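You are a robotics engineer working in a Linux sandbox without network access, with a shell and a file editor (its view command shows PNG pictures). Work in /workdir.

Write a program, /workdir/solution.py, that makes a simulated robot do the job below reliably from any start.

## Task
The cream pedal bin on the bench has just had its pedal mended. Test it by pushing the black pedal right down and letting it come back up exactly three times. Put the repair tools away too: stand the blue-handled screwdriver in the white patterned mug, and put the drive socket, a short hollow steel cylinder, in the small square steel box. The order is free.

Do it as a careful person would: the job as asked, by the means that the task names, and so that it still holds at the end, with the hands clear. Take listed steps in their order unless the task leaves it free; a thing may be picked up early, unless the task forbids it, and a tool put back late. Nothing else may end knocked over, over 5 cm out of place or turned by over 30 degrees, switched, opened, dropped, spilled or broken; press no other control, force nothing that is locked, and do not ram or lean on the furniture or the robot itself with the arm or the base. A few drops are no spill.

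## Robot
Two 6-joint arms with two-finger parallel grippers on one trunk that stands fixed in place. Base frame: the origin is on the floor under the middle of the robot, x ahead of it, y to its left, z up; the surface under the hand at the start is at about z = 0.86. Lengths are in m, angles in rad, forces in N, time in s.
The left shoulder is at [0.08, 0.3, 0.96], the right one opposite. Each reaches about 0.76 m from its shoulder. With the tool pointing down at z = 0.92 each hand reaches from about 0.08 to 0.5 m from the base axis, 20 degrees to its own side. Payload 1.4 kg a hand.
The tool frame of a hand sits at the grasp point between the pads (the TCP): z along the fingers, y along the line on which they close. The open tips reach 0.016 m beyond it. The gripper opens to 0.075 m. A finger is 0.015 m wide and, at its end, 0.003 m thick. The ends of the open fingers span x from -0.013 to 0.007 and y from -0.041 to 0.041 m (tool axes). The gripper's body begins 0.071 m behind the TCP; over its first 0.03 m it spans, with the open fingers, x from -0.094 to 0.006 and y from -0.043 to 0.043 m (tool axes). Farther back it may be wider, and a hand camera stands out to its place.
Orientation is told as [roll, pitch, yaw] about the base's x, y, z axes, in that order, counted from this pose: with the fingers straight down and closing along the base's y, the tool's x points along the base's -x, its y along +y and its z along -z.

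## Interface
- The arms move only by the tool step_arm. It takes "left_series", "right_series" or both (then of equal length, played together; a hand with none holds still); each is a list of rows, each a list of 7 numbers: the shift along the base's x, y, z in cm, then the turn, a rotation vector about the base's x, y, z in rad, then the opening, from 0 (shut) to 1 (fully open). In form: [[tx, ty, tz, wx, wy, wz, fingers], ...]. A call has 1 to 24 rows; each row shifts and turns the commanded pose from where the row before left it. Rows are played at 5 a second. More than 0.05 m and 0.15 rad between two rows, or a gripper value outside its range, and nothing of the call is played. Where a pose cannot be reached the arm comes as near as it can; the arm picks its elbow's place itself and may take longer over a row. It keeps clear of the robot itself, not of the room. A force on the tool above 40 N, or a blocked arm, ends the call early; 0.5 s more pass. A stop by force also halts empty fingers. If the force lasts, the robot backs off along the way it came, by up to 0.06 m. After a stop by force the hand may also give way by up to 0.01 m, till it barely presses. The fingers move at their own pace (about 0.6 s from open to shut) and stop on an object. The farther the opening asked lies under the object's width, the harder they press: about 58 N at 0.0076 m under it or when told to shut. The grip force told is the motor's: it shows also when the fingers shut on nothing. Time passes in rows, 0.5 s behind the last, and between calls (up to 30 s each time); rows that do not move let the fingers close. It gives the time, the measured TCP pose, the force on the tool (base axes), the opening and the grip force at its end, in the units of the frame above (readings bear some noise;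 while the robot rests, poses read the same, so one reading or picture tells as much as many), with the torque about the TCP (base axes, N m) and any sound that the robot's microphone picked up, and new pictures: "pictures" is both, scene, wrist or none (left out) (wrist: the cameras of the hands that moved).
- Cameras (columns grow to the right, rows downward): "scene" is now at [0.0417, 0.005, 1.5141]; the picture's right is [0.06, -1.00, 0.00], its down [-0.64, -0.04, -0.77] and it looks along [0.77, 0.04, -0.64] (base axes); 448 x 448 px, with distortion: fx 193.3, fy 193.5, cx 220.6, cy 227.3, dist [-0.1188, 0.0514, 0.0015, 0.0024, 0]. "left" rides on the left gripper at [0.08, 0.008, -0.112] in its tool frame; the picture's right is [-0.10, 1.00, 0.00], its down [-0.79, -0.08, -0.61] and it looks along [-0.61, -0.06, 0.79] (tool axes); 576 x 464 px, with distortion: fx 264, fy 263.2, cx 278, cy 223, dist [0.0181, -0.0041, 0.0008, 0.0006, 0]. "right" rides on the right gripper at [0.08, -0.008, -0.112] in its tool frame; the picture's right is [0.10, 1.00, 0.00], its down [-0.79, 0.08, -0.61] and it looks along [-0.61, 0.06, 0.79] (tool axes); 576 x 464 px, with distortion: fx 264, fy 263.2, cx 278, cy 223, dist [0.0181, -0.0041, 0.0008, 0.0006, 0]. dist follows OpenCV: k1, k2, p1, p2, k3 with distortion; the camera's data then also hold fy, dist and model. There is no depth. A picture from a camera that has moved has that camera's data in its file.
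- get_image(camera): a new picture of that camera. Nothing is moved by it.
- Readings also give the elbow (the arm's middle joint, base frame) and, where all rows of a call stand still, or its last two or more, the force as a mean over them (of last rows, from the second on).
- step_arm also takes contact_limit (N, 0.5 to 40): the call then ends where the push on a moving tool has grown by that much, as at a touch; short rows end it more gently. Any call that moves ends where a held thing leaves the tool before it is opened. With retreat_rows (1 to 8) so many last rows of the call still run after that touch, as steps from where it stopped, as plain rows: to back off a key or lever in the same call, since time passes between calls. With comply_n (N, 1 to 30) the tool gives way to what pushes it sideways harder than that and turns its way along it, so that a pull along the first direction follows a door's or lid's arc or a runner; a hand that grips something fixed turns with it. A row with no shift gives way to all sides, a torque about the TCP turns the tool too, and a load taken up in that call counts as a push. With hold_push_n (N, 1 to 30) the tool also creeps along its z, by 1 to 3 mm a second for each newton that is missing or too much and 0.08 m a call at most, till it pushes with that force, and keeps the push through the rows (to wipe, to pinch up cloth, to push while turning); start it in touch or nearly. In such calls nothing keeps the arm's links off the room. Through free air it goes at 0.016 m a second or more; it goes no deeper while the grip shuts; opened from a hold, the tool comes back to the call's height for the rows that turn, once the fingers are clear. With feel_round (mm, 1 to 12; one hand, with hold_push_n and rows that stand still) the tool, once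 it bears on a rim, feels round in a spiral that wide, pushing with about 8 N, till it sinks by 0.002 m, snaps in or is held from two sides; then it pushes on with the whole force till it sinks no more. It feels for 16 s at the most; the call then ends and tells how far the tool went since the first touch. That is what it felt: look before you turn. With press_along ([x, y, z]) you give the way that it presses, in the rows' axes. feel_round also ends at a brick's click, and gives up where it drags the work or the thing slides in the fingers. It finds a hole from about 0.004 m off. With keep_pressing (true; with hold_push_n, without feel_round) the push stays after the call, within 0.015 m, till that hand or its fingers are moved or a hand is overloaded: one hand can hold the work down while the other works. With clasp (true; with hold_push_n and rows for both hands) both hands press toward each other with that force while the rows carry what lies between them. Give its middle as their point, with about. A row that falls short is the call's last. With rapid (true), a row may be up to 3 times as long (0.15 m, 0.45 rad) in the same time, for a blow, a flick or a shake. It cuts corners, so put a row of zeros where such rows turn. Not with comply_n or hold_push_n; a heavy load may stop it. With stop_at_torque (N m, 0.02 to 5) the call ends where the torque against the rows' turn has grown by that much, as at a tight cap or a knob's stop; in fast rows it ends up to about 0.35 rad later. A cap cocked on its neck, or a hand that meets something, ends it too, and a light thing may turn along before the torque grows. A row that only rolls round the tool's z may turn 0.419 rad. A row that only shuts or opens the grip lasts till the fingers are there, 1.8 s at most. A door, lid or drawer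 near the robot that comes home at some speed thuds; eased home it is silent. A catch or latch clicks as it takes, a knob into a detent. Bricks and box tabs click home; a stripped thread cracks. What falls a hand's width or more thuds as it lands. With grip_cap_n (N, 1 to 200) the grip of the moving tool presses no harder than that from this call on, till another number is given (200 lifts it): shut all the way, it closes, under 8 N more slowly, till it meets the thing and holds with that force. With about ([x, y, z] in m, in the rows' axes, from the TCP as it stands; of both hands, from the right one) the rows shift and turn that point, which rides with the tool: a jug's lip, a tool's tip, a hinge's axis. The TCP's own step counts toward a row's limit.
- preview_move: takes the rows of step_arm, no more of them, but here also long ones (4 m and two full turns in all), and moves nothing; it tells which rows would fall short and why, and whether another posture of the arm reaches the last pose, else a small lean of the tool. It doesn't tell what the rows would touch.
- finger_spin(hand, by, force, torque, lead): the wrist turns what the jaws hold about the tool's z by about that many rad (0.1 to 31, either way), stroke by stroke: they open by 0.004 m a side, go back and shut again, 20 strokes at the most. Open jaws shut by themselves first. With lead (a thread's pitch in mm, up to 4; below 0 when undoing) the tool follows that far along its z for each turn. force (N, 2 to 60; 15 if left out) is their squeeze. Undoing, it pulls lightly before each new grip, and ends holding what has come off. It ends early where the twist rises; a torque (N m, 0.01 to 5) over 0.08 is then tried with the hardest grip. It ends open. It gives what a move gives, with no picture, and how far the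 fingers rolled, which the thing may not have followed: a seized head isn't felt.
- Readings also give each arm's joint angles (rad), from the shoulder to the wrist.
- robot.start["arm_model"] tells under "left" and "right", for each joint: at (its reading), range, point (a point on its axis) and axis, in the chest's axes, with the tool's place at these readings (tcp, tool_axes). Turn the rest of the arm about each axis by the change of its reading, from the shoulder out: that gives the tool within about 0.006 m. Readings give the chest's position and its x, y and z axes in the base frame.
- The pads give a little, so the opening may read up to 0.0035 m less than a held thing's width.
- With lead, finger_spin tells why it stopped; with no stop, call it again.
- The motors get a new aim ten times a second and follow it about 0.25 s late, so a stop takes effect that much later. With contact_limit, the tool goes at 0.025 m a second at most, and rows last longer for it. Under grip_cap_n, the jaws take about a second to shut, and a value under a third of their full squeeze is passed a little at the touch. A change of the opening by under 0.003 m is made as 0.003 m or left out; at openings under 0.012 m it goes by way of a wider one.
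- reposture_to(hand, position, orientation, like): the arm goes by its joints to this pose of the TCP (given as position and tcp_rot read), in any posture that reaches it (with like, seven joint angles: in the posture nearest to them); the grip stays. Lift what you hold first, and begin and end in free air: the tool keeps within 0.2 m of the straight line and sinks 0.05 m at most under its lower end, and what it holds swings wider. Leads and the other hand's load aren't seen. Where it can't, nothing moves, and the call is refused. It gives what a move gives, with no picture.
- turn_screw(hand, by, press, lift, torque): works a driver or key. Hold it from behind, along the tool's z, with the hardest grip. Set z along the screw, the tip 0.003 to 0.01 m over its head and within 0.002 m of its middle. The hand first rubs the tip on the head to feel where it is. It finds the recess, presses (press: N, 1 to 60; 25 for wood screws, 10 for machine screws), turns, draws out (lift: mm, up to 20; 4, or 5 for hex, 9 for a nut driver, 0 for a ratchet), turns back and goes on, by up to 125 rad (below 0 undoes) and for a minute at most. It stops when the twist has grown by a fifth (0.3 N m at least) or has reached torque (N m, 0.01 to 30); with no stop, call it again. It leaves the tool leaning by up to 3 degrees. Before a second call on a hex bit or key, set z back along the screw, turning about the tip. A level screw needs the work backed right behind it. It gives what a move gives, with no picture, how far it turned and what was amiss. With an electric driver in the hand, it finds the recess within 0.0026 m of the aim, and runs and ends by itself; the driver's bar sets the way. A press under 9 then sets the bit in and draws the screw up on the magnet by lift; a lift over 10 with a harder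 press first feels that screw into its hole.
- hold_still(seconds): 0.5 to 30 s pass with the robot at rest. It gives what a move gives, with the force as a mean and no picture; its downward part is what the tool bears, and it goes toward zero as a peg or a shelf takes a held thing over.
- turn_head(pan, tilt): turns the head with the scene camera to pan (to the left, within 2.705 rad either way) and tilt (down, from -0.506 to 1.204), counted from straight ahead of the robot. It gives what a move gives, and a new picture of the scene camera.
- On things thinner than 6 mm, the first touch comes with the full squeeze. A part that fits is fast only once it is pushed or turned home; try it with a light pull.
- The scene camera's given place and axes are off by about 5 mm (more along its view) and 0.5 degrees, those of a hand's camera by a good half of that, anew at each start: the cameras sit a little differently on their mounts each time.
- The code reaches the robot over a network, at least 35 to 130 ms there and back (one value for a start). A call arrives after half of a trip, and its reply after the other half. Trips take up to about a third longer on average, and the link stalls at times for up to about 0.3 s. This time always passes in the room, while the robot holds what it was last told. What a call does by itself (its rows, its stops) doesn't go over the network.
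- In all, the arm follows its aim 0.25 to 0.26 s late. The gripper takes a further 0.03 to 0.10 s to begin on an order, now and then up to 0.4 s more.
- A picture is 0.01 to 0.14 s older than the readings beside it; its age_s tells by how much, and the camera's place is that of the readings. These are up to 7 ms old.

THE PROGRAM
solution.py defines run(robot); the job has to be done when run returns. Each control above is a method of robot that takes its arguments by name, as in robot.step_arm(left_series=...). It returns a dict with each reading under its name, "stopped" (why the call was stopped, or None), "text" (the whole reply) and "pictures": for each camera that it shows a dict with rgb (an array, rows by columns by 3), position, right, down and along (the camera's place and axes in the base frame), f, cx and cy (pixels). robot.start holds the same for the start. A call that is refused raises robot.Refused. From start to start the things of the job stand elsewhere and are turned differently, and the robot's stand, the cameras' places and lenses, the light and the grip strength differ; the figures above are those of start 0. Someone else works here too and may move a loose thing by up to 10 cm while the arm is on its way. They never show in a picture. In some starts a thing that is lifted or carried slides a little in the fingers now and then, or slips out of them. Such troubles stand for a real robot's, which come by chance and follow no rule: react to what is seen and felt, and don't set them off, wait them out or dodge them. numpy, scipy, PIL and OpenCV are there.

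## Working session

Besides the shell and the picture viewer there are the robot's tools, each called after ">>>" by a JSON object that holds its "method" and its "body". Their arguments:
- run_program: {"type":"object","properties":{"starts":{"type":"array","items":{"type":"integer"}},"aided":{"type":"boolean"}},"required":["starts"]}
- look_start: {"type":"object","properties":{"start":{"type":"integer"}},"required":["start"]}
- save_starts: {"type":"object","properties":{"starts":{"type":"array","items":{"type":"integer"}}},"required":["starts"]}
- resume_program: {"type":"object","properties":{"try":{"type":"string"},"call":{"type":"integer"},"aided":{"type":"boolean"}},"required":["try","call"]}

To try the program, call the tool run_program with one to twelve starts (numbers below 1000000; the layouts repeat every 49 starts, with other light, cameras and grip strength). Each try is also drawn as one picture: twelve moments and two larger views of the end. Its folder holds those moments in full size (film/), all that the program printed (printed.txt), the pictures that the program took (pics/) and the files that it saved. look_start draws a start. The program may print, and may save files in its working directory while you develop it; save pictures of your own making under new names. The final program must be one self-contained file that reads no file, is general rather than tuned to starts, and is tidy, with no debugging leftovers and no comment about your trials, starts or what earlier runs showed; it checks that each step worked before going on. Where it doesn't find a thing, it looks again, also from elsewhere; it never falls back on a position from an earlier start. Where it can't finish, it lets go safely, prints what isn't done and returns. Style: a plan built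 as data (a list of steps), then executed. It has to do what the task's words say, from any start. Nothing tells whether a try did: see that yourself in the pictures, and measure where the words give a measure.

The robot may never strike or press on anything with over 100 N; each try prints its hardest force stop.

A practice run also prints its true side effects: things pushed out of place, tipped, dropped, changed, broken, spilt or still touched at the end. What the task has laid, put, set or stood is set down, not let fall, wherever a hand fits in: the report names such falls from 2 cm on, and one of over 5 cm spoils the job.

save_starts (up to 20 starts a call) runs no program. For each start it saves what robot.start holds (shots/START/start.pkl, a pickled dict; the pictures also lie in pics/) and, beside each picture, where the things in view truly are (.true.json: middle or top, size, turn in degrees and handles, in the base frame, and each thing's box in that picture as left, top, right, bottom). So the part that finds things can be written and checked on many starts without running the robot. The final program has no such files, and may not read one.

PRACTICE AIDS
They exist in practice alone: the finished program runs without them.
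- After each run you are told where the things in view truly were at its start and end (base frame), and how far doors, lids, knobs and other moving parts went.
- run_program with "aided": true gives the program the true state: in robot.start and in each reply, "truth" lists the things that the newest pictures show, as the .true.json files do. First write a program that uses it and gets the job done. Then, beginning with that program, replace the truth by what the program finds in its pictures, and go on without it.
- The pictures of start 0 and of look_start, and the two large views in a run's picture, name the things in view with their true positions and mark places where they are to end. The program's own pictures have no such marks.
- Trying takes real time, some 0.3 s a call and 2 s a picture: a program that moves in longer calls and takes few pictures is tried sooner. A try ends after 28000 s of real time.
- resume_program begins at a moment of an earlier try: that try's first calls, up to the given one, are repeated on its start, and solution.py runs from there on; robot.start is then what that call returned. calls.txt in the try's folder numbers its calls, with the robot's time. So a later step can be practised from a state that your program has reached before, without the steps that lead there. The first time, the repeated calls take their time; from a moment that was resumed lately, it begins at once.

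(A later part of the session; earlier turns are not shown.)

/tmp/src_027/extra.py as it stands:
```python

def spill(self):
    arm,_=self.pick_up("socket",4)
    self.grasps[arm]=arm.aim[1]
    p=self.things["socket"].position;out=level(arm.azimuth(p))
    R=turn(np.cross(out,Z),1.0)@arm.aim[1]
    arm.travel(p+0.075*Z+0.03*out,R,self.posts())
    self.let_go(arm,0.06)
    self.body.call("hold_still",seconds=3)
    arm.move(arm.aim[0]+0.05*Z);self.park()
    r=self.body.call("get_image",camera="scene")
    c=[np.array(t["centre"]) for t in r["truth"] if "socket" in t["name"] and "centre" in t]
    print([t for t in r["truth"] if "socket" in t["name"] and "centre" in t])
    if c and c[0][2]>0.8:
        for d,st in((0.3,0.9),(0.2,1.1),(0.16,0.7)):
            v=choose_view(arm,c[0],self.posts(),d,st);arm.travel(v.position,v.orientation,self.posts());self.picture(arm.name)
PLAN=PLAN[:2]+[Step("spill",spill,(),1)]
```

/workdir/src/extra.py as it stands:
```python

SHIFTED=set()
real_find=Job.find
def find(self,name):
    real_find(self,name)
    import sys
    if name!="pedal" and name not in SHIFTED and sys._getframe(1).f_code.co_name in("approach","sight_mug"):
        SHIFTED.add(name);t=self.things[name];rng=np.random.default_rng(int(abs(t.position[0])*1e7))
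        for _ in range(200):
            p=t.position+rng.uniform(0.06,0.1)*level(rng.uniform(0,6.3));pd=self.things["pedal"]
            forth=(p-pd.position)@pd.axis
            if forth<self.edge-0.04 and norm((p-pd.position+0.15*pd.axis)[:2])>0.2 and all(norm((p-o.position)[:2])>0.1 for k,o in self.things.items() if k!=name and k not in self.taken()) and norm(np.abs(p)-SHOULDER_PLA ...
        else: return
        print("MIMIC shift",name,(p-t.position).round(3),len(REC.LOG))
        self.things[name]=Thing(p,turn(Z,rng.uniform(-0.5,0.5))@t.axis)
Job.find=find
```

```bash
cd /workdir && cat src/vision.py; cat extra_slip.py; cat sm.py; cat pn.py
```

```text
from plan import *  # dev

# ---------------------------------------------------------------- seeing

# edges: pairs of end points; normals: of the two faces at each edge; cues: (colour, weight, points that have it);
# axis: the thing's own; yaws and pitch: how finely to search; good: the least score of a find;
# twins: shifts and turns that look much alike.
Shape = namedtuple("Shape", "edges normals cues axis yaws pitch good twins", defaults=[()])
Fit = namedtuple("Fit", "score position orientation shape")

# How far height and lean may be off, the heights to search at, the places to try at each, the finest blur in pixels.
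Style = namedtuple("Style", "height lean levels seeds blur")
FROM_HEAD = Style(0.001, 0.003, [0.0], 6, 0.6)
FROM_HAND = Style(0.007, 0.04, [-0.012, 0.0, 0.012], 2, 1.0)
AT_A_STRETCH = Style(0.02, 0.04, [-0.005, 0.025], 2, 1.0)
FOLLOWING = Style(0.005, 0.025, [0.0], 3, 1.0)


def circle(radius, count, height=0.0):
    return radius * level(np.arange(count) * 2 * np.pi / count) + height * Z


def block(xs, ys, zs):
    return np.stack(grid(xs, ys, zs), -1)


def plate(half_x, half_y, corner):
    """A rectangle with rounded corners."""
    arcs = corner * level((np.arange(4)[:, None] + np.linspace(0, 1, 4)) * np.pi / 2)
    return (arcs + (np.sign(circle(1, 8)[1::2]) * [half_x - corner, half_y - corner, 0])[:, None]).reshape(-1, 3)


def solid(section, profile, piece, offset=(0, 0, 0)):
    """Short edges of a body whose section is scaled along a profile of (height, scale), with their faces' normals."""
    rings = np.array([scale * section + height * Z for height, scale in profile]) + offset
    onward = np.roll(rings, -1, 1)
    faces = unit(np.cross((onward - rings)[1:] + (onward - rings)[:-1], np.diff(rings, axis=0)))
    ends = [(rings[1:-1], onward[1:-1]), (rings[:-1], rings[1:])]
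    sides = [(faces[:-1], faces[1:]), (faces, np.roll(faces, 1, 1))]
    ends, sides = (np.vstack([np.stack(pair, 2).reshape(-1, 2, 3) for pair in pairs]) for pairs in (ends, sides))
    cuts = [np.linspace(a, b, int(norm(b - a) / piece + 0.8) + 1) for a, b in ends]
    edges = np.vstack([np.stack([cut[:-1], cut[1:]], 1) for cut in cuts])
    return edges, np.repeat(sides, [len(cut) - 1 for cut in cuts], 0)


def marking(ring, normals):
    """The edges of a closed line drawn on a surface. Their short normals make them count as creases."""
    return np.stack([ring, np.roll(ring, -1, 0)], 1), 0.5 * np.stack([normals + 0 * ring] * 2, 1)


def joined(*solids, orientation=np.eye(3)):
    return [np.vstack(parts) @ orientation.T for parts in zip(*solids)]


ROUND, LYING, UPTURNED = circle(1.0, 28), turn(Y, np.pi / 2), turn(Y, np.pi)
SOCKET_PROFILE = [(-0.015, 0.0129), (-0.015, 0.013), (0.015, 0.0135), (0.015, 0.0134)]
HANDLE_PROFILE = [(-0.038, 0.0059), (-0.038, 0.006), (-0.027, 0.0137), (0.022, 0.0137), (0.043, 0.0088),
                  (0.057, 0.0116), (0.062, 0.003), (0.1, 0.003)]
BOX_PROFILE = [(0, 0.0508), (0, 0.0509), (0.025, 0.0509), (0.025, 0.0508)]
MUG_PROFILE = [(0.001, 0.0339), (0.001, 0.034), (0.03, 0.036), (0.103, 0.043), (0.103, 0.0429)]
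PEDAL_PROFILE = [(-0.01, 0.96), (-0.01, 0.97), (-0.007, 1.01), (-0.003, 1.01), (0, 0.95), (0, 0.9)]
BIN_PROFILE = [(-0.021, 0.1189), (-0.021, 0.119), (0.1, 0.119)]
SOCKET = [solid(ROUND, SOCKET_PROFILE, 0.002), marking(circle(0.0132, 28, -0.0075), ROUND),
          marking(circle(0.0084, 56, 0.015), Z), marking(circle(0.009, 56, -0.015), -Z)]
ROUND_SOCKET = [("bench", 0.7, circle(0.022, 10, 0.008)), ("bench", 0.3, circle(0.036, 10, -0.005))]

# For each thing, the ways in which it can rest, the usual one first; and the height of its origin over the bench.
SHAPES = {
    "socket": [Shape(*joined(*SOCKET), [("black", 1.0, circle(0.004, 5, 0.015)), *ROUND_SOCKET], Z, 1, 0.004, 0.33),
               Shape(*joined(*SOCKET, orientation=UPTURNED), [("dull", 1.0, circle(0.005, 5, 0.015)), *ROUND_SOCKET],
                     Z, 1, 0.004, 0.44),
               Shape(*joined(*SOCKET, orientation=LYING),
                     [("dull", 1.0, block([-0.011, 0, 0.011], [-0.008, 0, 0.008], 0)),
                      ("bench", 1.0, circle(0.031, 14))], X, 12, 0.005, 0.3, [(0.0, np.pi)])],
    "screwdriver": [Shape(*joined(solid(ROUND, HANDLE_PROFILE, 0.005), orientation=LYING),
                          [("blue", 1.0, block(np.linspace(-0.028, 0.052, 7), [-0.004, 0.004], 0)),
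                           ("bench", 0.5, block(np.linspace(-0.03, 0.07, 4), [-0.028, 0.028], 0)),
                           ("blue", 1.0, block([-0.021, -0.015], np.linspace(-0.024, 0.024, 13), 0)),
                           ("blue", -1.0, block([0.039, 0.045], np.linspace(-0.024, 0.024, 13), 0))],
                          X, 24, 0.008, 0.22, [(0.024, np.pi)])],
    "box": [Shape(*solid(circle(1.0, 8)[1::2], BOX_PROFILE, 0.006),
                  [("steel", 1.0, block([-0.024, 0, 0.024], [-0.024, 0, 0.024], [0.008, 0.02])),
                   ("bench", 0.7, circle(0.07, 14, 0.012))], X, 1, 0.008, 0.18, [(0.0, np.pi / 4)])],
    "mug": [Shape(*solid(ROUND, MUG_PROFILE, 0.009),
                  [("pale", 1.0, np.vstack([circle(0.028, 9, MUG_HEIGHT), circle(0.012, 3, MUG_HEIGHT)])),
                   ("patterned", 0.8, circle(0.004, 4, 0.025)), ("wood", 0.25, circle(0.075, 14))],
                  Z, 1, 0.008, 0.16)],
    "pedal": [Shape(*joined(solid(plate(0.0245, 0.0475, 0.012), PEDAL_PROFILE, 0.005),
                            solid(circle(1.0, 48), BIN_PROFILE, 0.02, -BIN_SETBACK * X)),
                    [("dark", 1.0, block([-0.012, 0.012], np.linspace(-0.036, 0.036, 4), -0.003)),
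                     ("pale", 1.0, block(-0.06, [-0.06, 0, 0.06], [0.0, 0.03, 0.08, 0.15])),
                     ("bench", 0.5, block([0.03, 0.07], [-0.08, 0.08], -0.044))], X, 24, 0.012, 0.2)],
}
REST = {"socket": 0.015, "screwdriver": 0.0125, "box": 0.0, "mug": 0.0, "pedal": 0.044}


def ramp(values, low, high):
    """-1 at low and beyond, 1 at high and beyond."""
    return np.clip(2 * (values - low) / (high - low) - 1, -1, 1)


def placed(points, positions, orientations):
    return positions[:, None] + points.reshape(-1, 3) @ orientations.swapaxes(1, 2)


class View:
    """A picture without lens distortion. Its colours count from those of the bench's wood,
    as they are given, or else as they show within reach of a point."""

    def __init__(self, picture, around, reach, hidden, wood=None):
        height, width = picture["rgb"].shape[:2]
        lens = np.array([[picture["f"], 0, picture["cx"]], [0, picture["fy"], picture["cy"]], [0, 0, 1]])
        straight = lens + np.outer([30, 30, 0], Z)
        sources = cv2.initUndistortRectifyMap(lens, np.array(picture["dist"], float), None, straight,
                                              (width + 60, height + 60), cv2.CV_32FC1)
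        self.origin = np.array(picture["position"])
        self.projection = (straight @ np.array([picture[axis] for axis in ("right", "down", "along")])).T
        self.seen = cv2.remap(np.ones((height, width), np.float32), *sources, cv2.INTER_NEAREST)
        self.colours, self.grains = {}, {}
        self.hide(hidden)
        image = cv2.remap(picture["rgb"].astype(np.float32), *sources, cv2.INTER_LINEAR, None, cv2.BORDER_REPLICATE)
        red, green, blue = np.log(image + 6).transpose(2, 0, 1)
        self.tones = np.dstack([(red + 2 * green + blue) / 4, blue - red, green - (red + blue) / 2])
        self.tones[..., 1:] = cv2.GaussianBlur(self.tones[..., 1:], (0, 0), 0.8)
        self.wood = self.wood_tones(around * [1, 1, 0] + TABLE * Z, reach) if wood is None else wood
        self.tones -= self.wood
        self.colours = self.judge_colours(picture["f"] * 0.034 / norm(around - self.origin))

    def project(self, points):
        scaled = (points - self.origin) @ self.projection
        return (scaled[..., :2] / np.maximum(scaled[..., 2:], 0.01)).clip(-9999, 9999).astype(np.float32)

    def sample(self, image, points):
        return cv2.remap(image, self.project(points.reshape(-1, *points.shape[-2:])), None, cv2.INTER_LINEAR)

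    def hide(self, bodies):
        """Disregard what lies within the outline of each set of points."""
        for corners, image in product(bodies, [self.seen, *self.colours.values(), *self.grains.values()]):
            cv2.fillConvexPoly(image, cv2.convexHull(self.project(corners).astype(np.int32)), 0)

    def wood_tones(self, around, reach):
        spots = around + np.array([circle(share * reach, 30) for share in np.linspace(0.3, 1.0, 10)])
        tones = self.sample(self.tones, spots)[self.sample(self.seen, spots) > 0.9]
        if len(tones) < 10:
            raise Trouble("the bench is out of sight")
        tones = tones[tones[:, 0] >= np.percentile(tones[:, 0], 90) - 0.8]
        return np.median(tones[tones[:, 1] <= np.percentile(tones[:, 1], 60)], 0)

    def judge_colours(self, patch):
        """For each colour a map from -1 (not it) to 1 (it); 0 where nothing is seen. A pattern has black and
        white within a patch of so many pixels."""
        light, cool, leafy = self.tones.transpose(2, 0, 1)
        plain = ramp(np.abs(leafy + 0.03), 0.22, 0.12)
        near = np.ones((2 * round(patch) + 1,) * 2, np.uint8)
        darkest, lightest = cv2.erode(light * self.seen, near), cv2.dilate(light, near)
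        matt = cv2.morphologyEx(light - cool, cv2.MORPH_OPEN, np.ones((2 * round(patch / 6) + 1,) * 2, np.uint8))
        tests = {"patterned": [ramp(darkest, -0.35, -0.9), ramp(lightest, -0.7, -0.3)],
                 "black": [ramp(light, -0.2, -1.3)],
                 "dull": [ramp(matt, 0.0, -0.4), ramp(cool, 0.75, 0.55), plain],
                 "dark": [ramp(light - cool, -0.25, -0.6), ramp(light, 0.1, -0.15), ramp(cool, -0.05, 0.1)],
                 "blue": [ramp(cool, 0.25, 0.75), plain],
                 "steel": [ramp(cool, 0.08, 0.24), ramp(cool, 0.75, 0.55), ramp(light, 0.15, -0.1).clip(0), plain],
                 "pale": [ramp(cool, 0.04, 0.17), ramp(light, -0.5, -0.15), plain],
                 "wood": [ramp(np.abs(cool), 0.22, 0.1), ramp(light, -1.2, -0.7), plain],
                 "bench": [ramp(light - 2 * cool, -0.9, -0.45), plain]}
        return {colour: np.min(maps, 0) * self.seen for colour, maps in tests.items()}

    def grain(self, blur):
        """Where the picture has edges, and how they run (as cosine and sine of twice their angle)."""
        if blur not in self.grains:
            down, right = np.gradient(blur * cv2.GaussianBlur(self.tones[..., :2], (0, 0), blur), axis=(0, 1))
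            parts = np.stack([down ** 2 - right ** 2, -2 * down * right, down ** 2 + right ** 2], 2).sum(-1)
            parts = cv2.GaussianBlur(parts, (0, 0), 0.6 * blur)
            strength = np.sqrt(parts[..., 2:]) + 1e-4
            self.grains[blur] = parts[..., :2] * self.seen[..., None] / (strength * (strength + 0.06))
        return self.grains[blur]

    def share(self, colour, points):
        """The share of the points that show a colour."""
        return (self.sample(self.colours[colour], points) > 0.1).mean()

    def window(self, point, reach):
        """Points on a square round a point, face on."""
        sight, steps = unit(point - self.origin), np.linspace(-reach, reach, 25)
        across = unit(np.cross(sight, Z))
        return point + steps[:, None, None] * across + steps[:, None] * np.cross(across, sight)

    def colour_score(self, shape, positions, orientations):
        scores = [self.sample(self.colours[colour], placed(points, positions, orientations)).mean(1)
                  for colour, _, points in shape.cues]
        return np.average(scores, 0, [weight for _, weight, _ in shape.cues])

    def outline(self, shape, position, orientation):
        """The edges that show from here: creases of faces in sight, and the silhouette."""
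        sights = (self.origin - position) @ orientation - shape.edges.mean(1)
        facing = (shape.normals * sights[:, None]).sum(-1) > 0
        crease = shape.normals.prod(1).sum(-1) < 0.5
        return shape.edges[np.where(crease, facing.any(1), facing[:, 0] != facing[:, 1])]

    def edge_score(self, edges, positions, orientations, blur):
        ends = self.project(placed(edges, positions, orientations))
        first, second = ends[:, ::2], ends[:, 1::2]
        (right, down), length = (second - first).transpose(2, 0, 1), norm(second - first) + 1e-3
        grain = cv2.remap(self.grain(blur), (first + second) / 2, None, cv2.INTER_LINEAR)
        agreement = (grain[..., 0] * (right ** 2 - down ** 2) + grain[..., 1] * 2 * right * down) / length ** 2
        return np.average(agreement, 1, length / norm(edges[:, 1] - edges[:, 0]))

    def refine(self, seed, style):
        """Shift and turn a shape until it fits best, by drawing ever closer samples.
        Height is varied along the line of sight, which leaves the shape in place in the picture."""
        shape, sight = seed.shape, unit(seed.position - self.origin)
        shifts = np.array([X, Y, sight / max(abs(sight[2]), 0.4)])
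        doubt = np.array([1.0, 1.0, style.height, style.lean, style.lean, 9.0])
        scatter = np.diag(np.square([*[0.7 * shape.pitch] * 2, *doubt[2:5], np.pi / max(shape.yaws, 8)]))
        random, middle = np.random.default_rng(0), np.zeros(6)
        for blur in (3, 3, 3, 2, 2, 2, 1.4, 1.4, 1.4, 1, 1, 1, 1):
            samples = np.vstack([middle, random.multivariate_normal(middle, scatter, 120)])
            positions = seed.position + samples[:, :3] @ shifts
            orientations = turn(samples[:, 3:] * [1, 1, 0]) @ turn(Z, samples[:, 5]) @ seed.orientation
            edges = self.outline(shape, positions[0], orientations[0])
            sharp = self.edge_score(edges, positions, orientations, blur * style.blur)
            coloured = self.colour_score(shape, positions, orientations)
            best = np.argsort(0.004 * np.square(samples / doubt).sum(1) - sharp - 0.5 * coloured)[:15]
            scatter = 0.3 * scatter + 0.7 * (samples[best] - middle).T @ (samples[best] - middle) / len(best)
            middle = samples[best].mean(0)
        return Fit(sharp[best[0]] * max(coloured[best[0]], 0), positions[best[0]], orientations[best[0]], shape)

    def seeds(self, shape, style, around, reach):
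        """The places, well apart and within an arm's length, that suit the shape best at a first glance."""
        steps = np.arange(-reach, reach, shape.pitch)
        spots = block(steps, steps, 0.0)
        spots = around + spots[(norm(spots) < reach) & (norm(np.abs(around + spots) - SHOULDER_PLACE) < 0.82)]
        if not len(spots):
            return
        parts, tries = np.array_split(spots, len(spots) // 20000 + 1), []
        for yaw in turn(Z, np.arange(shape.yaws) * 2 * np.pi / shape.yaws):
            coloured = np.hstack([self.colour_score(shape, part, yaw[None]) for part in parts])
            likely = np.argsort(-coloured)[:2500 // min(shape.yaws, 8)]
            edges = self.outline(shape, spots[likely[0]], yaw)
            scores = coloured[likely] + 2 * self.edge_score(edges, spots[likely], yaw[None], 2 * style.blur)
            tries.append((scores, spots[likely], np.tile(yaw, (len(likely), 1, 1))))
        scores, spots, yaws = map(np.concatenate, zip(*tries))
        for _ in range(style.seeds):
            best = scores.argmax()
            if scores[best] > 0.3:
                yield Fit(scores[best], spots[best], yaws[best], shape)
            scores[norm(spots - spots[best]) < 0.025] = 0

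    def fits(self, shapes, style, around, reach, hint=None):
        """Good fits of the shapes within reach of a point, the best first. A hint is a Thing to try as well.
        Fits count less if they point against it, or lie much higher or lower than the point."""
        def merit(fit):
            against = bool(hint) and hint.axis @ fit.orientation @ fit.shape.axis < -0.7
            return fit.score * np.exp(-0.45 * against - ((fit.position - around)[2] / (0.02 + 5 * style.height)) ** 2)

        seeds = [seed for shape, height in product(shapes, style.levels)
                 for seed in self.seeds(shape, style, around + height * Z, reach)]
        seeds += [Fit(0, position + shift * orientation[:, 0], turn(Z, angle) @ orientation, shape)
                  for _, position, orientation, shape in seeds for shift, angle in shape.twins]
        seeds += [Fit(0, hint.position, turn(Z, heading(hint.axis)), shape) for shape in shapes if hint]
        fits = [self.refine(seed, style) for seed in seeds]
        return sorted([fit for fit in fits if fit.score >= fit.shape.good], key=merit, reverse=True)


BALL = unit(block([-1, 0, 1], [-1, 0, 1], [-1, 0, 1]))


def capsule(centres, radii):
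    return (np.array(centres)[:, None] + np.reshape(radii, (-1, 1, 1)) * BALL).reshape(-1, 3)


def hand_outline(arm):
    """Corners of the fingers, of the gripper's body and of what it holds."""
    position, orientation = arm.pose
    finger = np.vstack([block([-0.013, 0.006], [0, 0.003], 0.016), block([-0.06, 0.008], [0, 0.033], -0.06)])
    finger += arm.opening / 2 * Y
    parts = [finger, finger * [1, -1, 1], block([-0.09, 0.01], [-0.058, 0.058], [-0.068, -0.13])]
    return [position + corners @ orientation.T for corners in parts]


def load_outline(arm):
    position, orientation = arm.pose
    centres = position + arm.load[:, :3] @ orientation.T
    return [capsule(centres[k:k + 2], arm.load[k:k + 2, 3] + 0.003) for k in range(len(centres))]


def arm_outline(arm):
    position, orientation = arm.pose
    elbow, _, wrist, motor = arm.forward(arm.inverse(position, orientation)[0])[2]
    hand = position + BODY_SPHERES[:, :3] @ orientation.T
    parts = [([arm.base, elbow], 0.055), ([elbow, wrist], 0.05), ([wrist, motor, hand[7]], 0.045),
             (hand[:8], 0.03), (hand[8:], 0.02)]
    return [capsule(*part) for part in parts] + hand_outline(arm) + load_outline(arm)


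def off_limits(pedal, edge):
    """Corners of where no loose thing can show: the bin, its pedal, and what lies beyond the edge of the bench."""
    parts = [np.vstack([circle(0.122, 16, -0.04), circle(0.135, 16, 0.31)]) - BIN_SETBACK * X,
             plate(0.026, 0.05, 0.01), block([edge + 0.012, edge + 0.35], [-0.7, 0.7], -REST["pedal"])]
    return [pedal.position + corners @ turn(Z, heading(pedal.axis)).T for corners in parts]


def front_edge(view, pedal):
    """How far in front of the pedal the lit top of the bench ends."""
    forths = np.arange(0.08, 0.5, 0.005)
    spots = block(forths, np.linspace(-0.4, 0.4, 40), TABLE) @ turn(Z, heading(pedal.axis)).T
    spots = spots.reshape(len(forths), -1, 3) + pedal.position * [1, 1, 0]
    light, seen = view.sample(view.tones, spots)[..., 0], view.sample(view.seen, spots) > 0.9
    ended = ((light > -0.17) & seen).sum(1) < 0.5 * seen.sum(1)
    return forths[np.argmax(ended)] if ended.any() else forths[-1]

SLIPS={}
real_play=Body.play
def play(self,moves):
    for arm,poses in moves.items():
        if len(arm.load) and arm.grip==0:
            key=len(arm.load)
            if key not in SLIPS:
                rng=np.random.default_rng(int(abs(arm.aim[0][0])*1e7))
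                SLIPS[key]=[int(rng.integers(0,6)),rng.random()]
            SLIPS[key][0]-=1
            if SLIPS[key][0]==-1:
                part=poses[:1+int(SLIPS[key][1]*len(poses))]
                real_play(self,{arm:part})
                print("MIMIC slip",len(REC.LOG),arm.pose[0])
                self.call("step_arm",**{arm.name+"_series":[[0,0,0,0,0,0,0.5]]})
                self.call("step_arm",**{arm.name+"_series":[[0,0,0,0,0,0,0.0]]*2})
                arm.aim,arm.in_step=arm.pose,False
                raise Trouble("stopped: the held thing has left the tool")
    real_play(self,moves)
Body.play=play
"""sm.py runs: one line of checks for each run"""
import pickle,sys,glob,numpy as np
for run in sorted(glob.glob('runs/'+sys.argv[1]),key=lambda r:(r.split('_')[0],int(r.split('start')[1]))):
    N=pickle.load(open(run+'/notes.pkl','rb'));g=lambda k:[n for i,n in N if n[0]==k];s=int(run.split('start')[1])
    low={}
    for n in g('spot'): low[n[1][:3]]=min(low.get(n[1][:3],9),n[2][0] if n[2] else 0)
    print(s,f'L{s%49}','high',[round(1000*n[2]) for n in g('higher')],'min',{k:round(float(v),2) for k,v in low.items()},'box',[round(float(n[1]),3) for n in g('boxed')],
      'push',len(g('push')),'bare',[round(float(n[1]),2) for n in g('bare')],'blue',[round(float(n[1]),2) for n in g('blue')],'lost',[n[1][:3] for n in g('glance') if n[2] is None])
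"""pn.py run kinds...: print notes"""
import pickle,sys,glob,numpy as np
np.set_printoptions(precision=3,suppress=True,linewidth=220)
def f(x):
    if isinstance(x,(float,np.floating)): return f'{x:.3f}'
    if isinstance(x,np.ndarray): return str(x) if x.ndim<2 else 'R'
    if isinstance(x,(list,tuple)): return '('+' '.join(map(f,x))+')'
    return str(x)
if __name__=='__main__':
  for run in sorted(glob.glob('runs/'+sys.argv[1])):
    print('==',run,open(run+'/printed.txt').read().strip()[:600])
    for i,n in pickle.load(open(run+'/notes.pkl','rb')):
        if n[0] in sys.argv[2:] or len(sys.argv)<3: print(i,*map(f,n))
```

```bash
cd /workdir && python build.py dev && awk 'length>120{print FILENAME": "FNR": "length}' src/*.py; ls /tmp/*.py | head -50
```

```text
1402 lines
src/extra.py: 12: 235
src/job.py: 350: 125
src/job.py: 414: 173
src/plan.py: 67: 124
src/plan.py: 208: 125
/tmp/b1.py
/tmp/b2.py
/tmp/b3.py
/tmp/b4.py
/tmp/b5.py
/tmp/b6.py
/tmp/b7.py
/tmp/b8.py
/tmp/bias.py
/tmp/bl.py
/tmp/bx.py
/tmp/bx2.py
/tmp/c.py
/tmp/dist.py
/tmp/dist2.py
/tmp/dist3.py
/tmp/e1.py
/tmp/e2.py
/tmp/e3.py
/tmp/e4.py
/tmp/e5.py
/tmp/e6.py
/tmp/ed.py
/tmp/ed2.py
/tmp/ed3.py
/tmp/ed4.py
/tmp/es.py
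/tmp/ew.py
/tmp/extra_spill.py
/tmp/feas.py
/tmp/feas2.py
/tmp/g.py
/tmp/h1.py
/tmp/i.py
/tmp/ih.py
/tmp/ih2.py
/tmp/ih3.py
/tmp/j.py
/tmp/k1.py
/tmp/k2.py
/tmp/k3.py
/tmp/lag.py
/tmp/ly.py
/tmp/m1.py
/tmp/m2.py
/tmp/m3.py
/tmp/m4.py
/tmp/m5.py
/tmp/m6.py
/tmp/mount.py
```

>>> {"method": "run_program", "body": {"starts": [999,1006,987,1008,1013,1024]}}

```text
start 999: the program ran to its end; ended at 234 s after 171 calls; force stops 0; side effects: none; picture: runs/040_start999/film.png
truly, at the start (base frame, m): pedal middle [0.75, -0.037, 0.899], turned to -0.0 degrees (shut 0.0, open 6.0); 70 mm blue screwdriver middle [0.578, 0.166, 0.873], turned 114.0 degrees; 19 mm drive socket middle [0.68, -0.014, 0.875], turned 146.0 degrees; steel back box top [0.582, -0.279, 0.863], turned 85.0 degrees; steel back box middle [0.582, -0.279, 0.872], turned 85.0 degrees; patterned mug middle [0.643, 0.345, 0.913], turned 102.0 degrees; stud finder middle [0.66, 0.62, 0.874], turned -80.0 degrees; voltage pen middle [0.811, -0.375, 0.87], turned 85.0 degrees; voltage pen switch middle [0.806, -0.428, 0.884], turned to -0.0 degrees (shut 0.0, open 40.0)
truly, at the end (base frame, m): pedal middle [0.75, -0.037, 0.899], turned to -0.0 degrees (shut 0.0, open 6.0); 70 mm blue screwdriver middle [0.658, 0.333, 0.943], turned -164.0 degrees; 19 mm drive socket middle [0.59, -0.276, 0.879], turned 115.0 degrees; steel back box top [0.582, -0.279, 0.863], turned 85.0 degrees
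truly, parts that move: pedal turns from 0 (shut) to 6 (open) degrees: -0 at the start, -0 to 6.5 on the way, -0 at the end; voltage pen switch turns from 0 (shut) to 40 (open) degrees: -0 at the start, -0 to -0 on the way, -0 at the end; pedal bin lid turns from 0 (shut) to 94 (open) degrees: -0 at the start, -0 to 23.8 on the way, -0 at the end; stud finder switch turns from 0 (shut) to 40 (open) degrees: -0 at the start, -0 to -0 on the way, -0 at the end
MIMIC shift socket [-0.095  0.019  0.   ] 5
put the socket in the box: no hand can grasp the socket
MIMIC shift box [-0.     0.061  0.   ] 29
MIMIC shift screwdriver [0.087 0.019 0.   ] 101
MIMIC shift mug [-0.018 -0.082  0.   ] 145
All done.

start 1006: the program ran to its end; ended at 174 s after 137 calls; force stops 0; side effects: none; picture: runs/040_start1006/film.png
truly, at the start (base frame, m): pedal middle [0.449, 0.47, 0.899], turned to -0.0 degrees (shut 0.0, open 6.0); 70 mm blue screwdriver middle [0.233, 0.498, 0.873], turned -150.0 degrees; site mug top [0.295, 0.769, 0.866], turned -51.0 degrees; 19 mm drive socket middle [0.484, 0.337, 0.875], turned 130.0 degrees; steel back box top [0.525, 0.15, 0.863], turned 51.0 degrees; patterned mug middle [0.307, 0.754, 0.913], turned -51.0 degrees; stud finder switch middle [-0.008, 0.798, 0.893], turned to -0.0 degrees (shut 0.0, open 40.0); stud finder middle [-0.007, 0.799, 0.874], turned -35.0 degrees; pedal bin middle [0.555, 0.576, 1.032], turned -45.0 degrees
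truly, at the end (base frame, m): pedal middle [0.449, 0.47, 0.899], turned to -0.0 degrees (shut 0.0, open 6.0); 70 mm blue screwdriver middle [0.304, 0.78, 0.943], turned -161.0 degrees; site mug top [0.295, 0.769, 0.866], turned -51.0 degrees; 19 mm drive socket middle [0.523, 0.143, 0.879], turned 108.0 degrees; steel back box top [0.525, 0.149, 0.863], turned 51.0 degrees; stud finder middle [-0.007, 0.799, 0.874], turned -35.0 degrees
truly, parts that move: pedal turns from 0 (shut) to 6 (open) degrees: -0 at the start, -0 to 6.5 on the way, -0 at the end; stud finder switch turns from 0 (shut) to 40 (open) degrees: -0 at the start, -0 to -0 on the way, -0 at the end; pedal bin lid turns from 0 (shut) to 94 (open) degrees: -0 at the start, -0 to 36.1 on the way, -0 at the end; voltage pen switch turns from 0 (shut) to 40 (open) degrees: -0 at the start, -0 to -0 on the way, -0 at the end; wall screw slides from 0 (shut) to 20 (open) mm: 0 at the start, 0 to 0 on the way, 0 at the end
MIMIC shift socket [ 0.062 -0.04   0.   ] 5
MIMIC shift box [-0.018  0.091  0.   ] 27
MIMIC shift screwdriver [ 0.017 -0.061  0.   ] 97
MIMIC shift mug [-0.082 -0.033  0.   ] 115
All done.

start 987: the program ran to its end; ended at 222 s after 168 calls; force stops 0; side effects: none; picture: runs/040_start987/film.png
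truly, at the start (base frame, m): pedal middle [0.669, -0.05, 0.899], turned to -0.0 degrees (shut 0.0, open 6.0); 70 mm blue screwdriver middle [0.585, 0.156, 0.873], turned -116.0 degrees; site mug top [0.704, 0.178, 0.866], turned -20.0 degrees; 19 mm drive socket middle [0.455, -0.108, 0.875], turned 178.0 degrees; steel back box middle [0.625, -0.397, 0.872], turned 132.0 degrees; stud finder middle [0.51, 0.57, 0.874], turned -80.0 degrees; patterned mug middle [0.721, 0.172, 0.913], turned -20.0 degrees; voltage pen middle [0.73, -0.388, 0.87], turned 85.0 degrees; voltage pen switch middle [0.725, -0.441, 0.884], turned to -0.0 degrees (shut 0.0, open 40.0)
truly, at the end (base frame, m): pedal middle [0.669, -0.05, 0.899], turned to -0.0 degrees (shut 0.0, open 6.0); 70 mm blue screwdriver middle [0.689, 0.179, 0.944], turned -44.0 degrees; site mug top [0.704, 0.178, 0.866], turned -20.0 degrees; 19 mm drive socket middle [0.631, -0.399, 0.879], turned 148.0 degrees; steel back box top [0.629, -0.4, 0.863], turned 133.0 degrees; stud finder middle [0.51, 0.57, 0.874], turned -80.0 degrees
truly, parts that move: pedal turns from 0 (shut) to 6 (open) degrees: -0 at the start, -0 to 6.5 on the way, -0 at the end; voltage pen switch turns from 0 (shut) to 40 (open) degrees: -0 at the start, -0 to -0 on the way, -0 at the end; stud finder switch turns from 0 (shut) to 40 (open) degrees: -0 at the start, -0 to -0 on the way, -0 at the end; pedal bin lid turns from 0 (shut) to 94 (open) degrees: -0 at the start, -0 to 33 on the way, -0 at the end; wall screw slides from 0 (shut) to 20 (open) mm: 0 at the start, 0 to 0 on the way, 0 at the end
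MIMIC shift socket [ 0.034 -0.086  0.   ] 5
MIMIC shift box [0.053 0.059 0.   ] 26
MIMIC shift screwdriver [-0.069  0.004  0.   ] 100
MIMIC shift mug [-0.065 -0.064  0.   ] 146
All done.

start 1008: the program ran to its end; ended at 546 s after 352 calls; force stops 1, the hardest at 40 N; side effects: site mug tipped; site mug was pushed out of place; picture: runs/040_start1008/film.png
truly, at the start (base frame, m): pedal middle [0.635, -0.05, 0.899], turned to -0.0 degrees (shut 0.0, open 6.0); 70 mm blue screwdriver middle [0.469, 0.124, 0.873], turned -178.0 degrees; 19 mm drive socket middle [0.62, -0.149, 0.875], turned -35.0 degrees; steel back box top [0.536, -0.268, 0.863], turned 165.0 degrees; steel back box middle [0.536, -0.268, 0.872], turned 165.0 degrees; patterned mug middle [0.514, 0.262, 0.913], turned 169.0 degrees; stud finder middle [0.46, 0.57, 0.874], turned -80.0 degrees; voltage pen middle [0.696, -0.388, 0.87], turned 85.0 degrees
truly, at the end (base frame, m): pedal middle [0.635, -0.05, 0.899], turned to -0.0 degrees (shut 0.0, open 6.0); 70 mm blue screwdriver middle [0.441, 0.133, 0.873], turned 39.0 degrees; site mug top [0.522, 0.293, 0.893], turned -146.0 degrees; 19 mm drive socket middle [0.54, -0.269, 0.879], turned -37.0 degrees; steel back box top [0.537, -0.268, 0.863], turned 165.0 degrees; stud finder middle [0.46, 0.57, 0.874], turned -80.0 degrees; extractor nozzle middle [0.401, 0.877, 0.889], turned 1.0 degrees; patterned mug middle [0.48, 0.321, 0.89], turned -146.0 degrees
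truly, parts that move: pedal turns from 0 (shut) to 6 (open) degrees: -0 at the start, -0 to 6.5 on the way, -0 at the end; pedal bin lid turns from 0 (shut) to 94 (open) degrees: -0 at the start, -0 to 17.3 on the way, -0 at the end; voltage pen switch turns from 0 (shut) to 40 (open) degrees: -0 at the start, -0 to -0 on the way, -0 at the end; stud finder switch turns from 0 (shut) to 40 (open) degrees: -0 at the start, -0 to -0 on the way, -0 at the end; wall screw slides from 0 (shut) to 20 (open) mm: 0 at the start, 0 to 0 on the way, 0 at the end; laser stand crank turns from 0 (shut) to 1080 (open) degrees: -0 at the start, -0 to -0 on the way, -0 at the end
MIMIC shift socket [-0.078  0.011  0.   ] 5
MIMIC shift box [-0.083 -0.029  0.   ] 28
MIMIC shift screwdriver [ 0.068 -0.041  0.   ] 98
MIMIC shift mug [-0.077  0.03   0.   ] 120
stand the screwdriver in the mug: stopped in row 4 (left hand): the force on the tool passed its limit at 40 N (the readings are from after the stop); the commanded pose is now the measured one
stand the screwdriver in the mug: the mug is not seen at any one place
stand the screwdriver in the mug: the left hand is stopped 0.104 m too high
stand the screwdriver in the mug: the left hand is stopped 0.112 m too high
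stand the screwdriver in the mug: the mug is not seen at any one place
Not done: stand the screwdriver in the mug

start 1013: the program ran to its end; ended at 192 s after 135 calls; force stops 0; side effects: none; picture: runs/040_start1013/film.png
truly, at the start (base frame, m): pedal middle [0.484, -0.554, 0.899], turned to -0.0 degrees (shut 0.0, open 6.0); 70 mm blue screwdriver middle [0.472, -0.269, 0.873], turned -118.0 degrees; site mug top [0.659, -0.433, 0.866], turned 22.0 degrees; 19 mm drive socket middle [0.234, -0.566, 0.875], turned 23.0 degrees; steel back box top [0.394, -0.746, 0.863], turned 115.0 degrees; voltage pen middle [0.288, -0.836, 0.87], turned 40.0 degrees; steel back box middle [0.394, -0.746, 0.872], turned 115.0 degrees; pedal bin middle [0.59, -0.66, 1.032], turned -135.0 degrees
truly, at the end (base frame, m): pedal middle [0.484, -0.554, 0.899], turned to -0.0 degrees (shut 0.0, open 6.0); 70 mm blue screwdriver middle [0.657, -0.438, 0.951], turned 56.0 degrees; site mug top [0.659, -0.433, 0.866], turned 22.0 degrees; 19 mm drive socket middle [0.401, -0.756, 0.879], turned 37.0 degrees; steel back box top [0.394, -0.746, 0.863], turned 115.0 degrees
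truly, parts that move: pedal turns from 0 (shut) to 6 (open) degrees: -0 at the start, -0 to 6.5 on the way, -0 at the end; voltage pen switch turns from 0 (shut) to 40 (open) degrees: -0 at the start, -0 to -0 on the way, -0 at the end; pedal bin lid turns from 0 (shut) to 94 (open) degrees: -0 at the start, -0 to 30.2 on the way, -0 at the end; stud finder switch turns from 0 (shut) to 40 (open) degrees: -0 at the start, -0 to -0 on the way, -0 at the end; wall screw slides from 0 (shut) to 20 (open) mm: 0 at the start, 0 to 0 on the way, 0 at the end
MIMIC shift socket [-0.071 -0.054  0.   ] 4
MIMIC shift box [ 0.053 -0.068  0.   ] 23
MIMIC shift screwdriver [0.099 0.006 0.   ] 93
MIMIC shift mug [0.061 0.036 0.   ] 111
All done.

start 1024: the program ran to its end; ended at 243 s after 171 calls; force stops 0; side effects: none; picture: runs/040_start1024/film.png
truly, at the start (base frame, m): pedal middle [0.363, -0.556, 0.899], turned to -0.0 degrees (shut 0.0, open 6.0); 70 mm blue screwdriver middle [0.477, -0.222, 0.873], turned 76.0 degrees; 19 mm drive socket middle [0.144, -0.536, 0.875], turned -58.0 degrees; steel back box top [0.098, -0.704, 0.863], turned -172.0 degrees; steel back box middle [0.098, -0.704, 0.872], turned -172.0 degrees; voltage pen middle [0.168, -0.838, 0.87], turned 40.0 degrees; pedal bin middle [0.47, -0.662, 1.032], turned -135.0 degrees; patterned mug middle [0.567, -0.454, 0.913], turned 172.0 degrees; pedal bin lid middle [0.469, -0.661, 1.223], turned to -0.0 degrees (shut 0.0, open 94.0)
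truly, at the end (base frame, m): pedal middle [0.363, -0.556, 0.899], turned to -0.0 degrees (shut 0.0, open 6.0); 70 mm blue screwdriver middle [0.587, -0.455, 0.951], turned -72.0 degrees; steel back box middle [0.098, -0.704, 0.872], turned -172.0 degrees; voltage pen middle [0.168, -0.838, 0.87], turned 40.0 degrees
truly, parts that move: pedal turns from 0 (shut) to 6 (open) degrees: -0 at the start, -0 to 6.5 on the way, -0 at the end; pedal bin lid turns from 0 (shut) to 94 (open) degrees: -0 at the start, -0 to 39.5 on the way, -0 at the end; voltage pen switch turns from 0 (shut) to 40 (open) degrees: -0 at the start, -0 to -0 on the way, -0 at the end; stud finder switch turns from 0 (shut) to 40 (open) degrees: -0 at the start, -0 to -0 on the way, -0 at the end; wall screw slides from 0 (shut) to 20 (open) mm: 0 at the start, 0 to 0 on the way, 0 at the end
MIMIC shift socket [-0.04  -0.053  0.   ] 30
MIMIC shift box [ 0.016 -0.06   0.   ] 49
MIMIC shift screwdriver [-0.062 -0.052  0.   ] 128
MIMIC shift mug [0.    0.064 0.   ] 150
All done.
```

```bash
cd /workdir && python pn.py '040_start1008' glance spot choice | awk '$1>=95 && $1<=150' | cut -c1-200; cat /tmp/c.py; python /tmp/c.py 040_start1008 112 135 | cut -c1-260; cat /tmp/p.py
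```

```text
98 glance mug (0.271 [0.529 0.268 0.86 ] R 0)
98 glance screwdriver (0.542 [0.506 0.132 0.873] R 0)
98 choice screwdriver (4.522 left [0.573 0.092 0.88 ] R)
101 spot screwdriver (0.242 [0.543 0.09  0.861] R 0)
102 choice screwdriver (3.945 left [0.543 0.088 0.878] R)
104 spot screwdriver (0.567 [0.523 0.118 0.877] R 0)
105 choice screwdriver (4.698 left [0.521 0.118 0.879] R)
107 spot screwdriver (0.537 [0.527 0.117 0.875] R 0)
109 spot screwdriver (0.525 [0.522 0.12  0.879] R 0)
120 glance pedal (0.536 [ 0.623 -0.043  0.904] R 0)
120 glance box (0.363 [ 0.527 -0.26   0.86 ] R 0)
122 spot mug (0.213 [0.578 0.261 0.843] R 0)
124 spot mug (0.398 [0.542 0.247 0.879] R 0)
126 spot mug (0.411 [0.542 0.246 0.88 ] R 0)
126 choice mug (3.670 left [0.541 0.249 0.995] R)
135 choice relay (1.975 left [0.43  0.107 0.88 ] R)
147 glance pedal (0.535 [ 0.623 -0.043  0.904] R 0)
147 glance box (0.360 [ 0.528 -0.259  0.86 ] R 0)
147 choice screwdriver (1.591 left [0.434 0.106 0.878] R)
149 spot screwdriver (0.566 [0.435 0.101 0.875] R 0)
"""c.py run from to: list calls with commanded and measured"""
import sys;sys.path.insert(0,'/workdir')
from tl import *
np.set_printoptions(precision=3,suppress=True,linewidth=220)
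st,L=pickle.load(open(glob.glob('/workdir/runs/'+sys.argv[1])[0]+'/log.pkl','rb'));state=dict(st)
a,b=int(sys.argv[2]),int(sys.argv[3])
for i,e in enumerate(L):
    prev=dict(state);state.update(e['reply'])
    if not a<=i+1<=b: continue
    if e['control']!='step_arm': print(i+1,e['control'],e['args'] if e['control']!='reposture_to' else '');continue
    for h in('left','right'):
        if h+'_series' in e['args']:
            r=np.array(e['args'][h+'_series']);arm=[x for x in Body(FakeRobot(state)).arms if x.name==h][0]
            print(i+1,h[0],len(r),'cmd',r[:,:3].sum(0)/100,'moved',np.array(state[h+'_position'])-prev[h+'_position'],'at',arm.pose[0],'z',arm.pose[1][:,2],'F',np.array(state[h+'_force']).round(0),'op',state[h+'_opening'],(e['reply']['stopped'] or '')[:50],e['reply'].get('heard') or '')
112 l 2 cmd [ 0.     0.    -0.006] moved [-0.001  0.    -0.008] at [0.52  0.12  0.887] z [ 0.304 -0.075 -0.95 ] F [ 1. -1.  1.] op 0.05  
113 l 2 cmd [ 0.     0.    -0.006] moved [ 0.001  0.    -0.004] at [0.521 0.12  0.883] z [ 0.307 -0.077 -0.949] F [ 3. -2.  4.] op 0.05  
114 l 2 cmd [ 0.     0.    -0.006] moved [-0. -0. -0.] at [0.521 0.12  0.883] z [ 0.315 -0.079 -0.946] F [ 4. -3.  7.] op 0.05  
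115 l 2 cmd [ 0.     0.    -0.006] moved [ 0.  0. -0.] at [0.521 0.12  0.882] z [ 0.315 -0.079 -0.946] F [ 5. -3.  8.] op 0.05  
116 l 1 cmd [0.    0.    0.008] moved [-0.     0.     0.001] at [0.52  0.12  0.883] z [ 0.315 -0.079 -0.946] F [-3.  1.  2.] op 0.05  
117 l 2 cmd [0. 0. 0.] moved [-0.001  0.002 -0.001] at [0.52  0.122 0.882] z [ 0.313 -0.071 -0.947] F [ 1. -1.  4.] op 0.0281  
118 get_image {'camera': 'left'}
119 l 4 cmd [0.   0.   0.05] moved [-0.001  0.     0.041] at [0.519 0.122 0.923] z [ 0.308 -0.074 -0.949] F [-3. -0. -1.] op 0.0281  
120 get_image {'camera': 'scene'}
121 l 13 cmd [-0.102  0.137  0.161] moved [-0.103  0.137  0.155] at [0.416 0.258 1.078] z [ 0.788 -0.255 -0.56 ] F [-0.  0. -0.] op 0.0281  
122 get_image {'camera': 'left'}
123 l 23 cmd [ 0.131  0.057 -0.005] moved [ 0.128  0.059 -0.009] at [0.544 0.317 1.069] z [ 0.896 -0.057 -0.44 ] F [-4.  1. -2.] op 0.0281  
124 get_image {'camera': 'left'}
125 l 5 cmd [-0.029 -0.017  0.005] moved [-0.027 -0.017 -0.001] at [0.517 0.3   1.068] z [ 0.817 -0.081 -0.571] F [-2.  0. -3.] op 0.0281  
126 get_image {'camera': 'left'}
127 l 15 cmd [ 0.05  -0.053  0.078] moved [ 0.053 -0.052  0.09 ] at [0.57  0.249 1.157] z [ 0.992 -0.086  0.09 ] F [-0.  2.  3.] op 0.0281  
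128 l 3 cmd [-0.005 -0.002 -0.026] moved [-0.005 -0.001 -0.027] at [0.565 0.248 1.13 ] z [ 0.993 -0.085  0.085] F [-1.  0.  1.] op 0.0281  
129 get_image {'camera': 'scene'}
130 l 4 cmd [-0.006  0.001 -0.029] moved [-0.006 -0.001 -0.028] at [0.559 0.247 1.102] z [ 0.992 -0.088  0.086] F [-1.  0.  2.] op 0.0281  
131 l 4 cmd [-0.006  0.001 -0.029] moved [-0.006  0.001 -0.03 ] at [0.553 0.248 1.072] z [ 0.993 -0.086  0.086] F [-0. -0.  2.] op 0.0281  
132 l 4 cmd [-0.006  0.001 -0.029] moved [-0.004  0.001 -0.025] at [0.549 0.249 1.047] z [ 0.993 -0.085  0.085] F [ 0. -1.  0.] op 0.0281 stopped in row 4 (left hand): the force on the too 
133 hold_still {'seconds': 1.5}
134 l 4 cmd [0.    0.    0.071] moved [0.001 0.    0.055] at [0.549 0.249 1.102] z [ 0.995 -0.086  0.05 ] F [-1.  1. -4.] op 0.0281  
135 reposture_to 
"""p.py cols scale run:call,call ... : pictures of the calls, with the noted fits"""
import sys;sys.path.insert(0,'/workdir')
from tl import *
from vision import *
from vz import grid as G
ims=[];lab=[]
for spec in sys.argv[3:]:
    run,calls=spec.split(':');run=glob.glob('/workdir/runs/'+run)[0]
    st,L=pickle.load(open(run+'/log.pkl','rb'));N=pickle.load(open(run+'/notes.pkl','rb'))
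    for c in map(int,calls.split(',')):
        for h,p in L[c-1]['reply']['pictures'].items():
            im=straight(p).copy()
            try:
                v=View(p,np.array(p['position'])+0.2*np.array(p['along']),0.5,[])
                for i,n in N:
                    if i==c and n[0] in('spot','glance') and n[2] is not None: draw(v,n[1],Fit(*n[2]),im)
            except Trouble: pass
            ims.append(im[30:-30,30:-30]);lab.append(f'{run.split("_start")[1]}:{c}')
G(ims,'viz/a.png',int(sys.argv[1]),float(sys.argv[2]),lab)
```

View /workdir/runs/040_start1008/film.png

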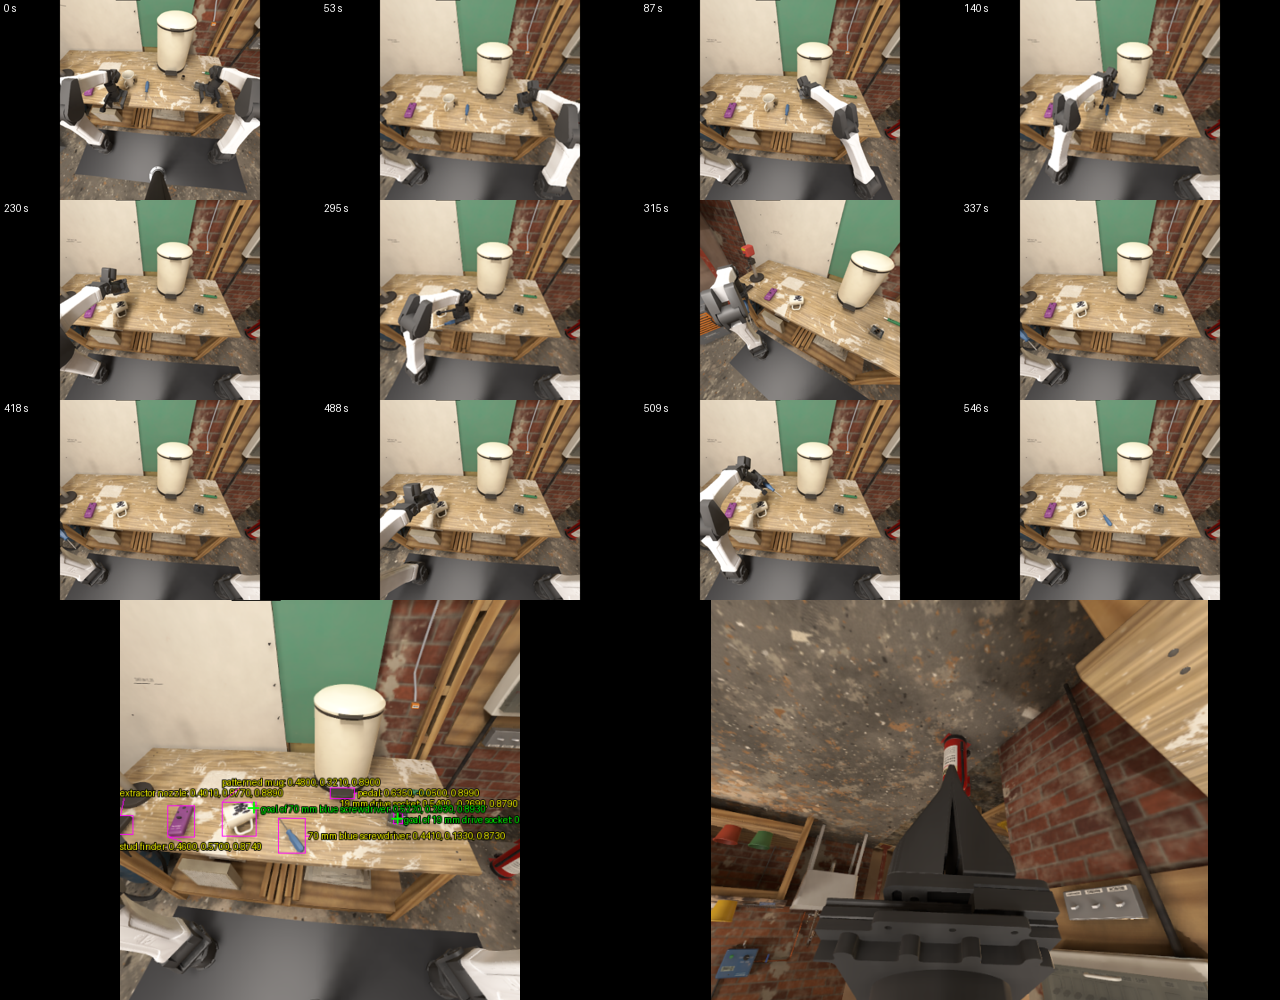

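```bash
cd /workdir && export OMP_NUM_THREADS=1 OPENBLAS_NUM_THREADS=1 && python /tmp/p.py 3 0.8 040_start1008:118,120,122,124,126,129; python pn.py '040_start1008' glance spot choice | awk '$1>=150' | grep -v 'glance pedal\|glance box' | cut -c1-200 | head -50
```

```text
== runs/040_start1008 MIMIC shift socket [-0.078  0.011  0.   ] 5
MIMIC shift box [-0.083 -0.029  0.   ] 28
MIMIC shift screwdriver [ 0.068 -0.041  0.   ] 98
MIMIC shift mug [-0.077  0.03   0.   ] 120
stand the screwdriver in the mug: stopped in row 4 (left hand): the force on the tool passed its limit at 40 N (the readings are from after the stop); the commanded pose is now the measured one
stand the screwdriver in the mug: the mug is not seen at any one place
stand the screwdriver in the mug: the left hand is stopped 0.104 m too high
stand the screwdriver in the mug: the left hand is stopped 0.112 m too high
stan
151 spot screwdriver (0.517 [0.433 0.103 0.875] R 0)
164 spot mug None
165 glance mug (0.162 [0.441 0.312 0.86 ] R 0)
167 spot mug (0.163 [0.492 0.303 0.845] R 0)
169 spot mug None
170 glance mug None
172 glance mug (0.251 [0.444 0.314 0.86 ] R 0)
174 spot mug (0.174 [0.506 0.283 0.829] R 0)
176 spot mug (0.167 [0.463 0.337 0.865] R 0)
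178 spot mug None
180 choice relay (1.843 left [0.393 0.199 0.877] R)
192 glance mug None
192 glance screwdriver (0.598 [0.383 0.214 0.873] R 0)
194 glance mug (0.244 [0.444 0.314 0.86 ] R 0)
194 glance screwdriver (0.641 [0.382 0.216 0.873] R 0)
195 glance mug (0.229 [0.444 0.315 0.859] R 0)
195 glance screwdriver (0.643 [0.382 0.216 0.873] R 0)
195 choice screwdriver (2.509 left [0.386 0.207 0.878] R)
198 spot screwdriver (0.702 [0.397 0.194 0.871] R 0)
200 spot screwdriver (0.560 [0.393 0.196 0.871] R 0)
212 spot mug None
213 glance mug None
215 glance mug None
217 glance mug None
219 glance mug None
221 spot mug (0.179 [0.492 0.307 0.834] R 0)
223 spot mug None
225 glance mug None
227 glance mug (0.247 [0.444 0.314 0.86 ] R 0)
229 spot mug (0.195 [0.489 0.295 0.847] R 0)
231 spot mug (0.232 [0.496 0.319 0.836] R 0)
231 choice mug (0.492 left [0.478 0.311 1.01 ] R)
240 choice relay (1.619 left [0.384 0.082 0.878] R)
254 choice screwdriver (1.051 left [0.401 0.093 0.878] R)
256 spot screwdriver (0.745 [0.405 0.089 0.874] R 0)
258 spot screwdriver (0.647 [0.405 0.092 0.871] R 0)
271 spot mug (0.243 [0.494 0.32  0.832] R 0)
274 spot mug None
275 glance mug None
277 glance mug (0.255 [0.443 0.314 0.86 ] R 0)
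279 spot mug (0.283 [0.503 0.315 0.834] R 0)
```

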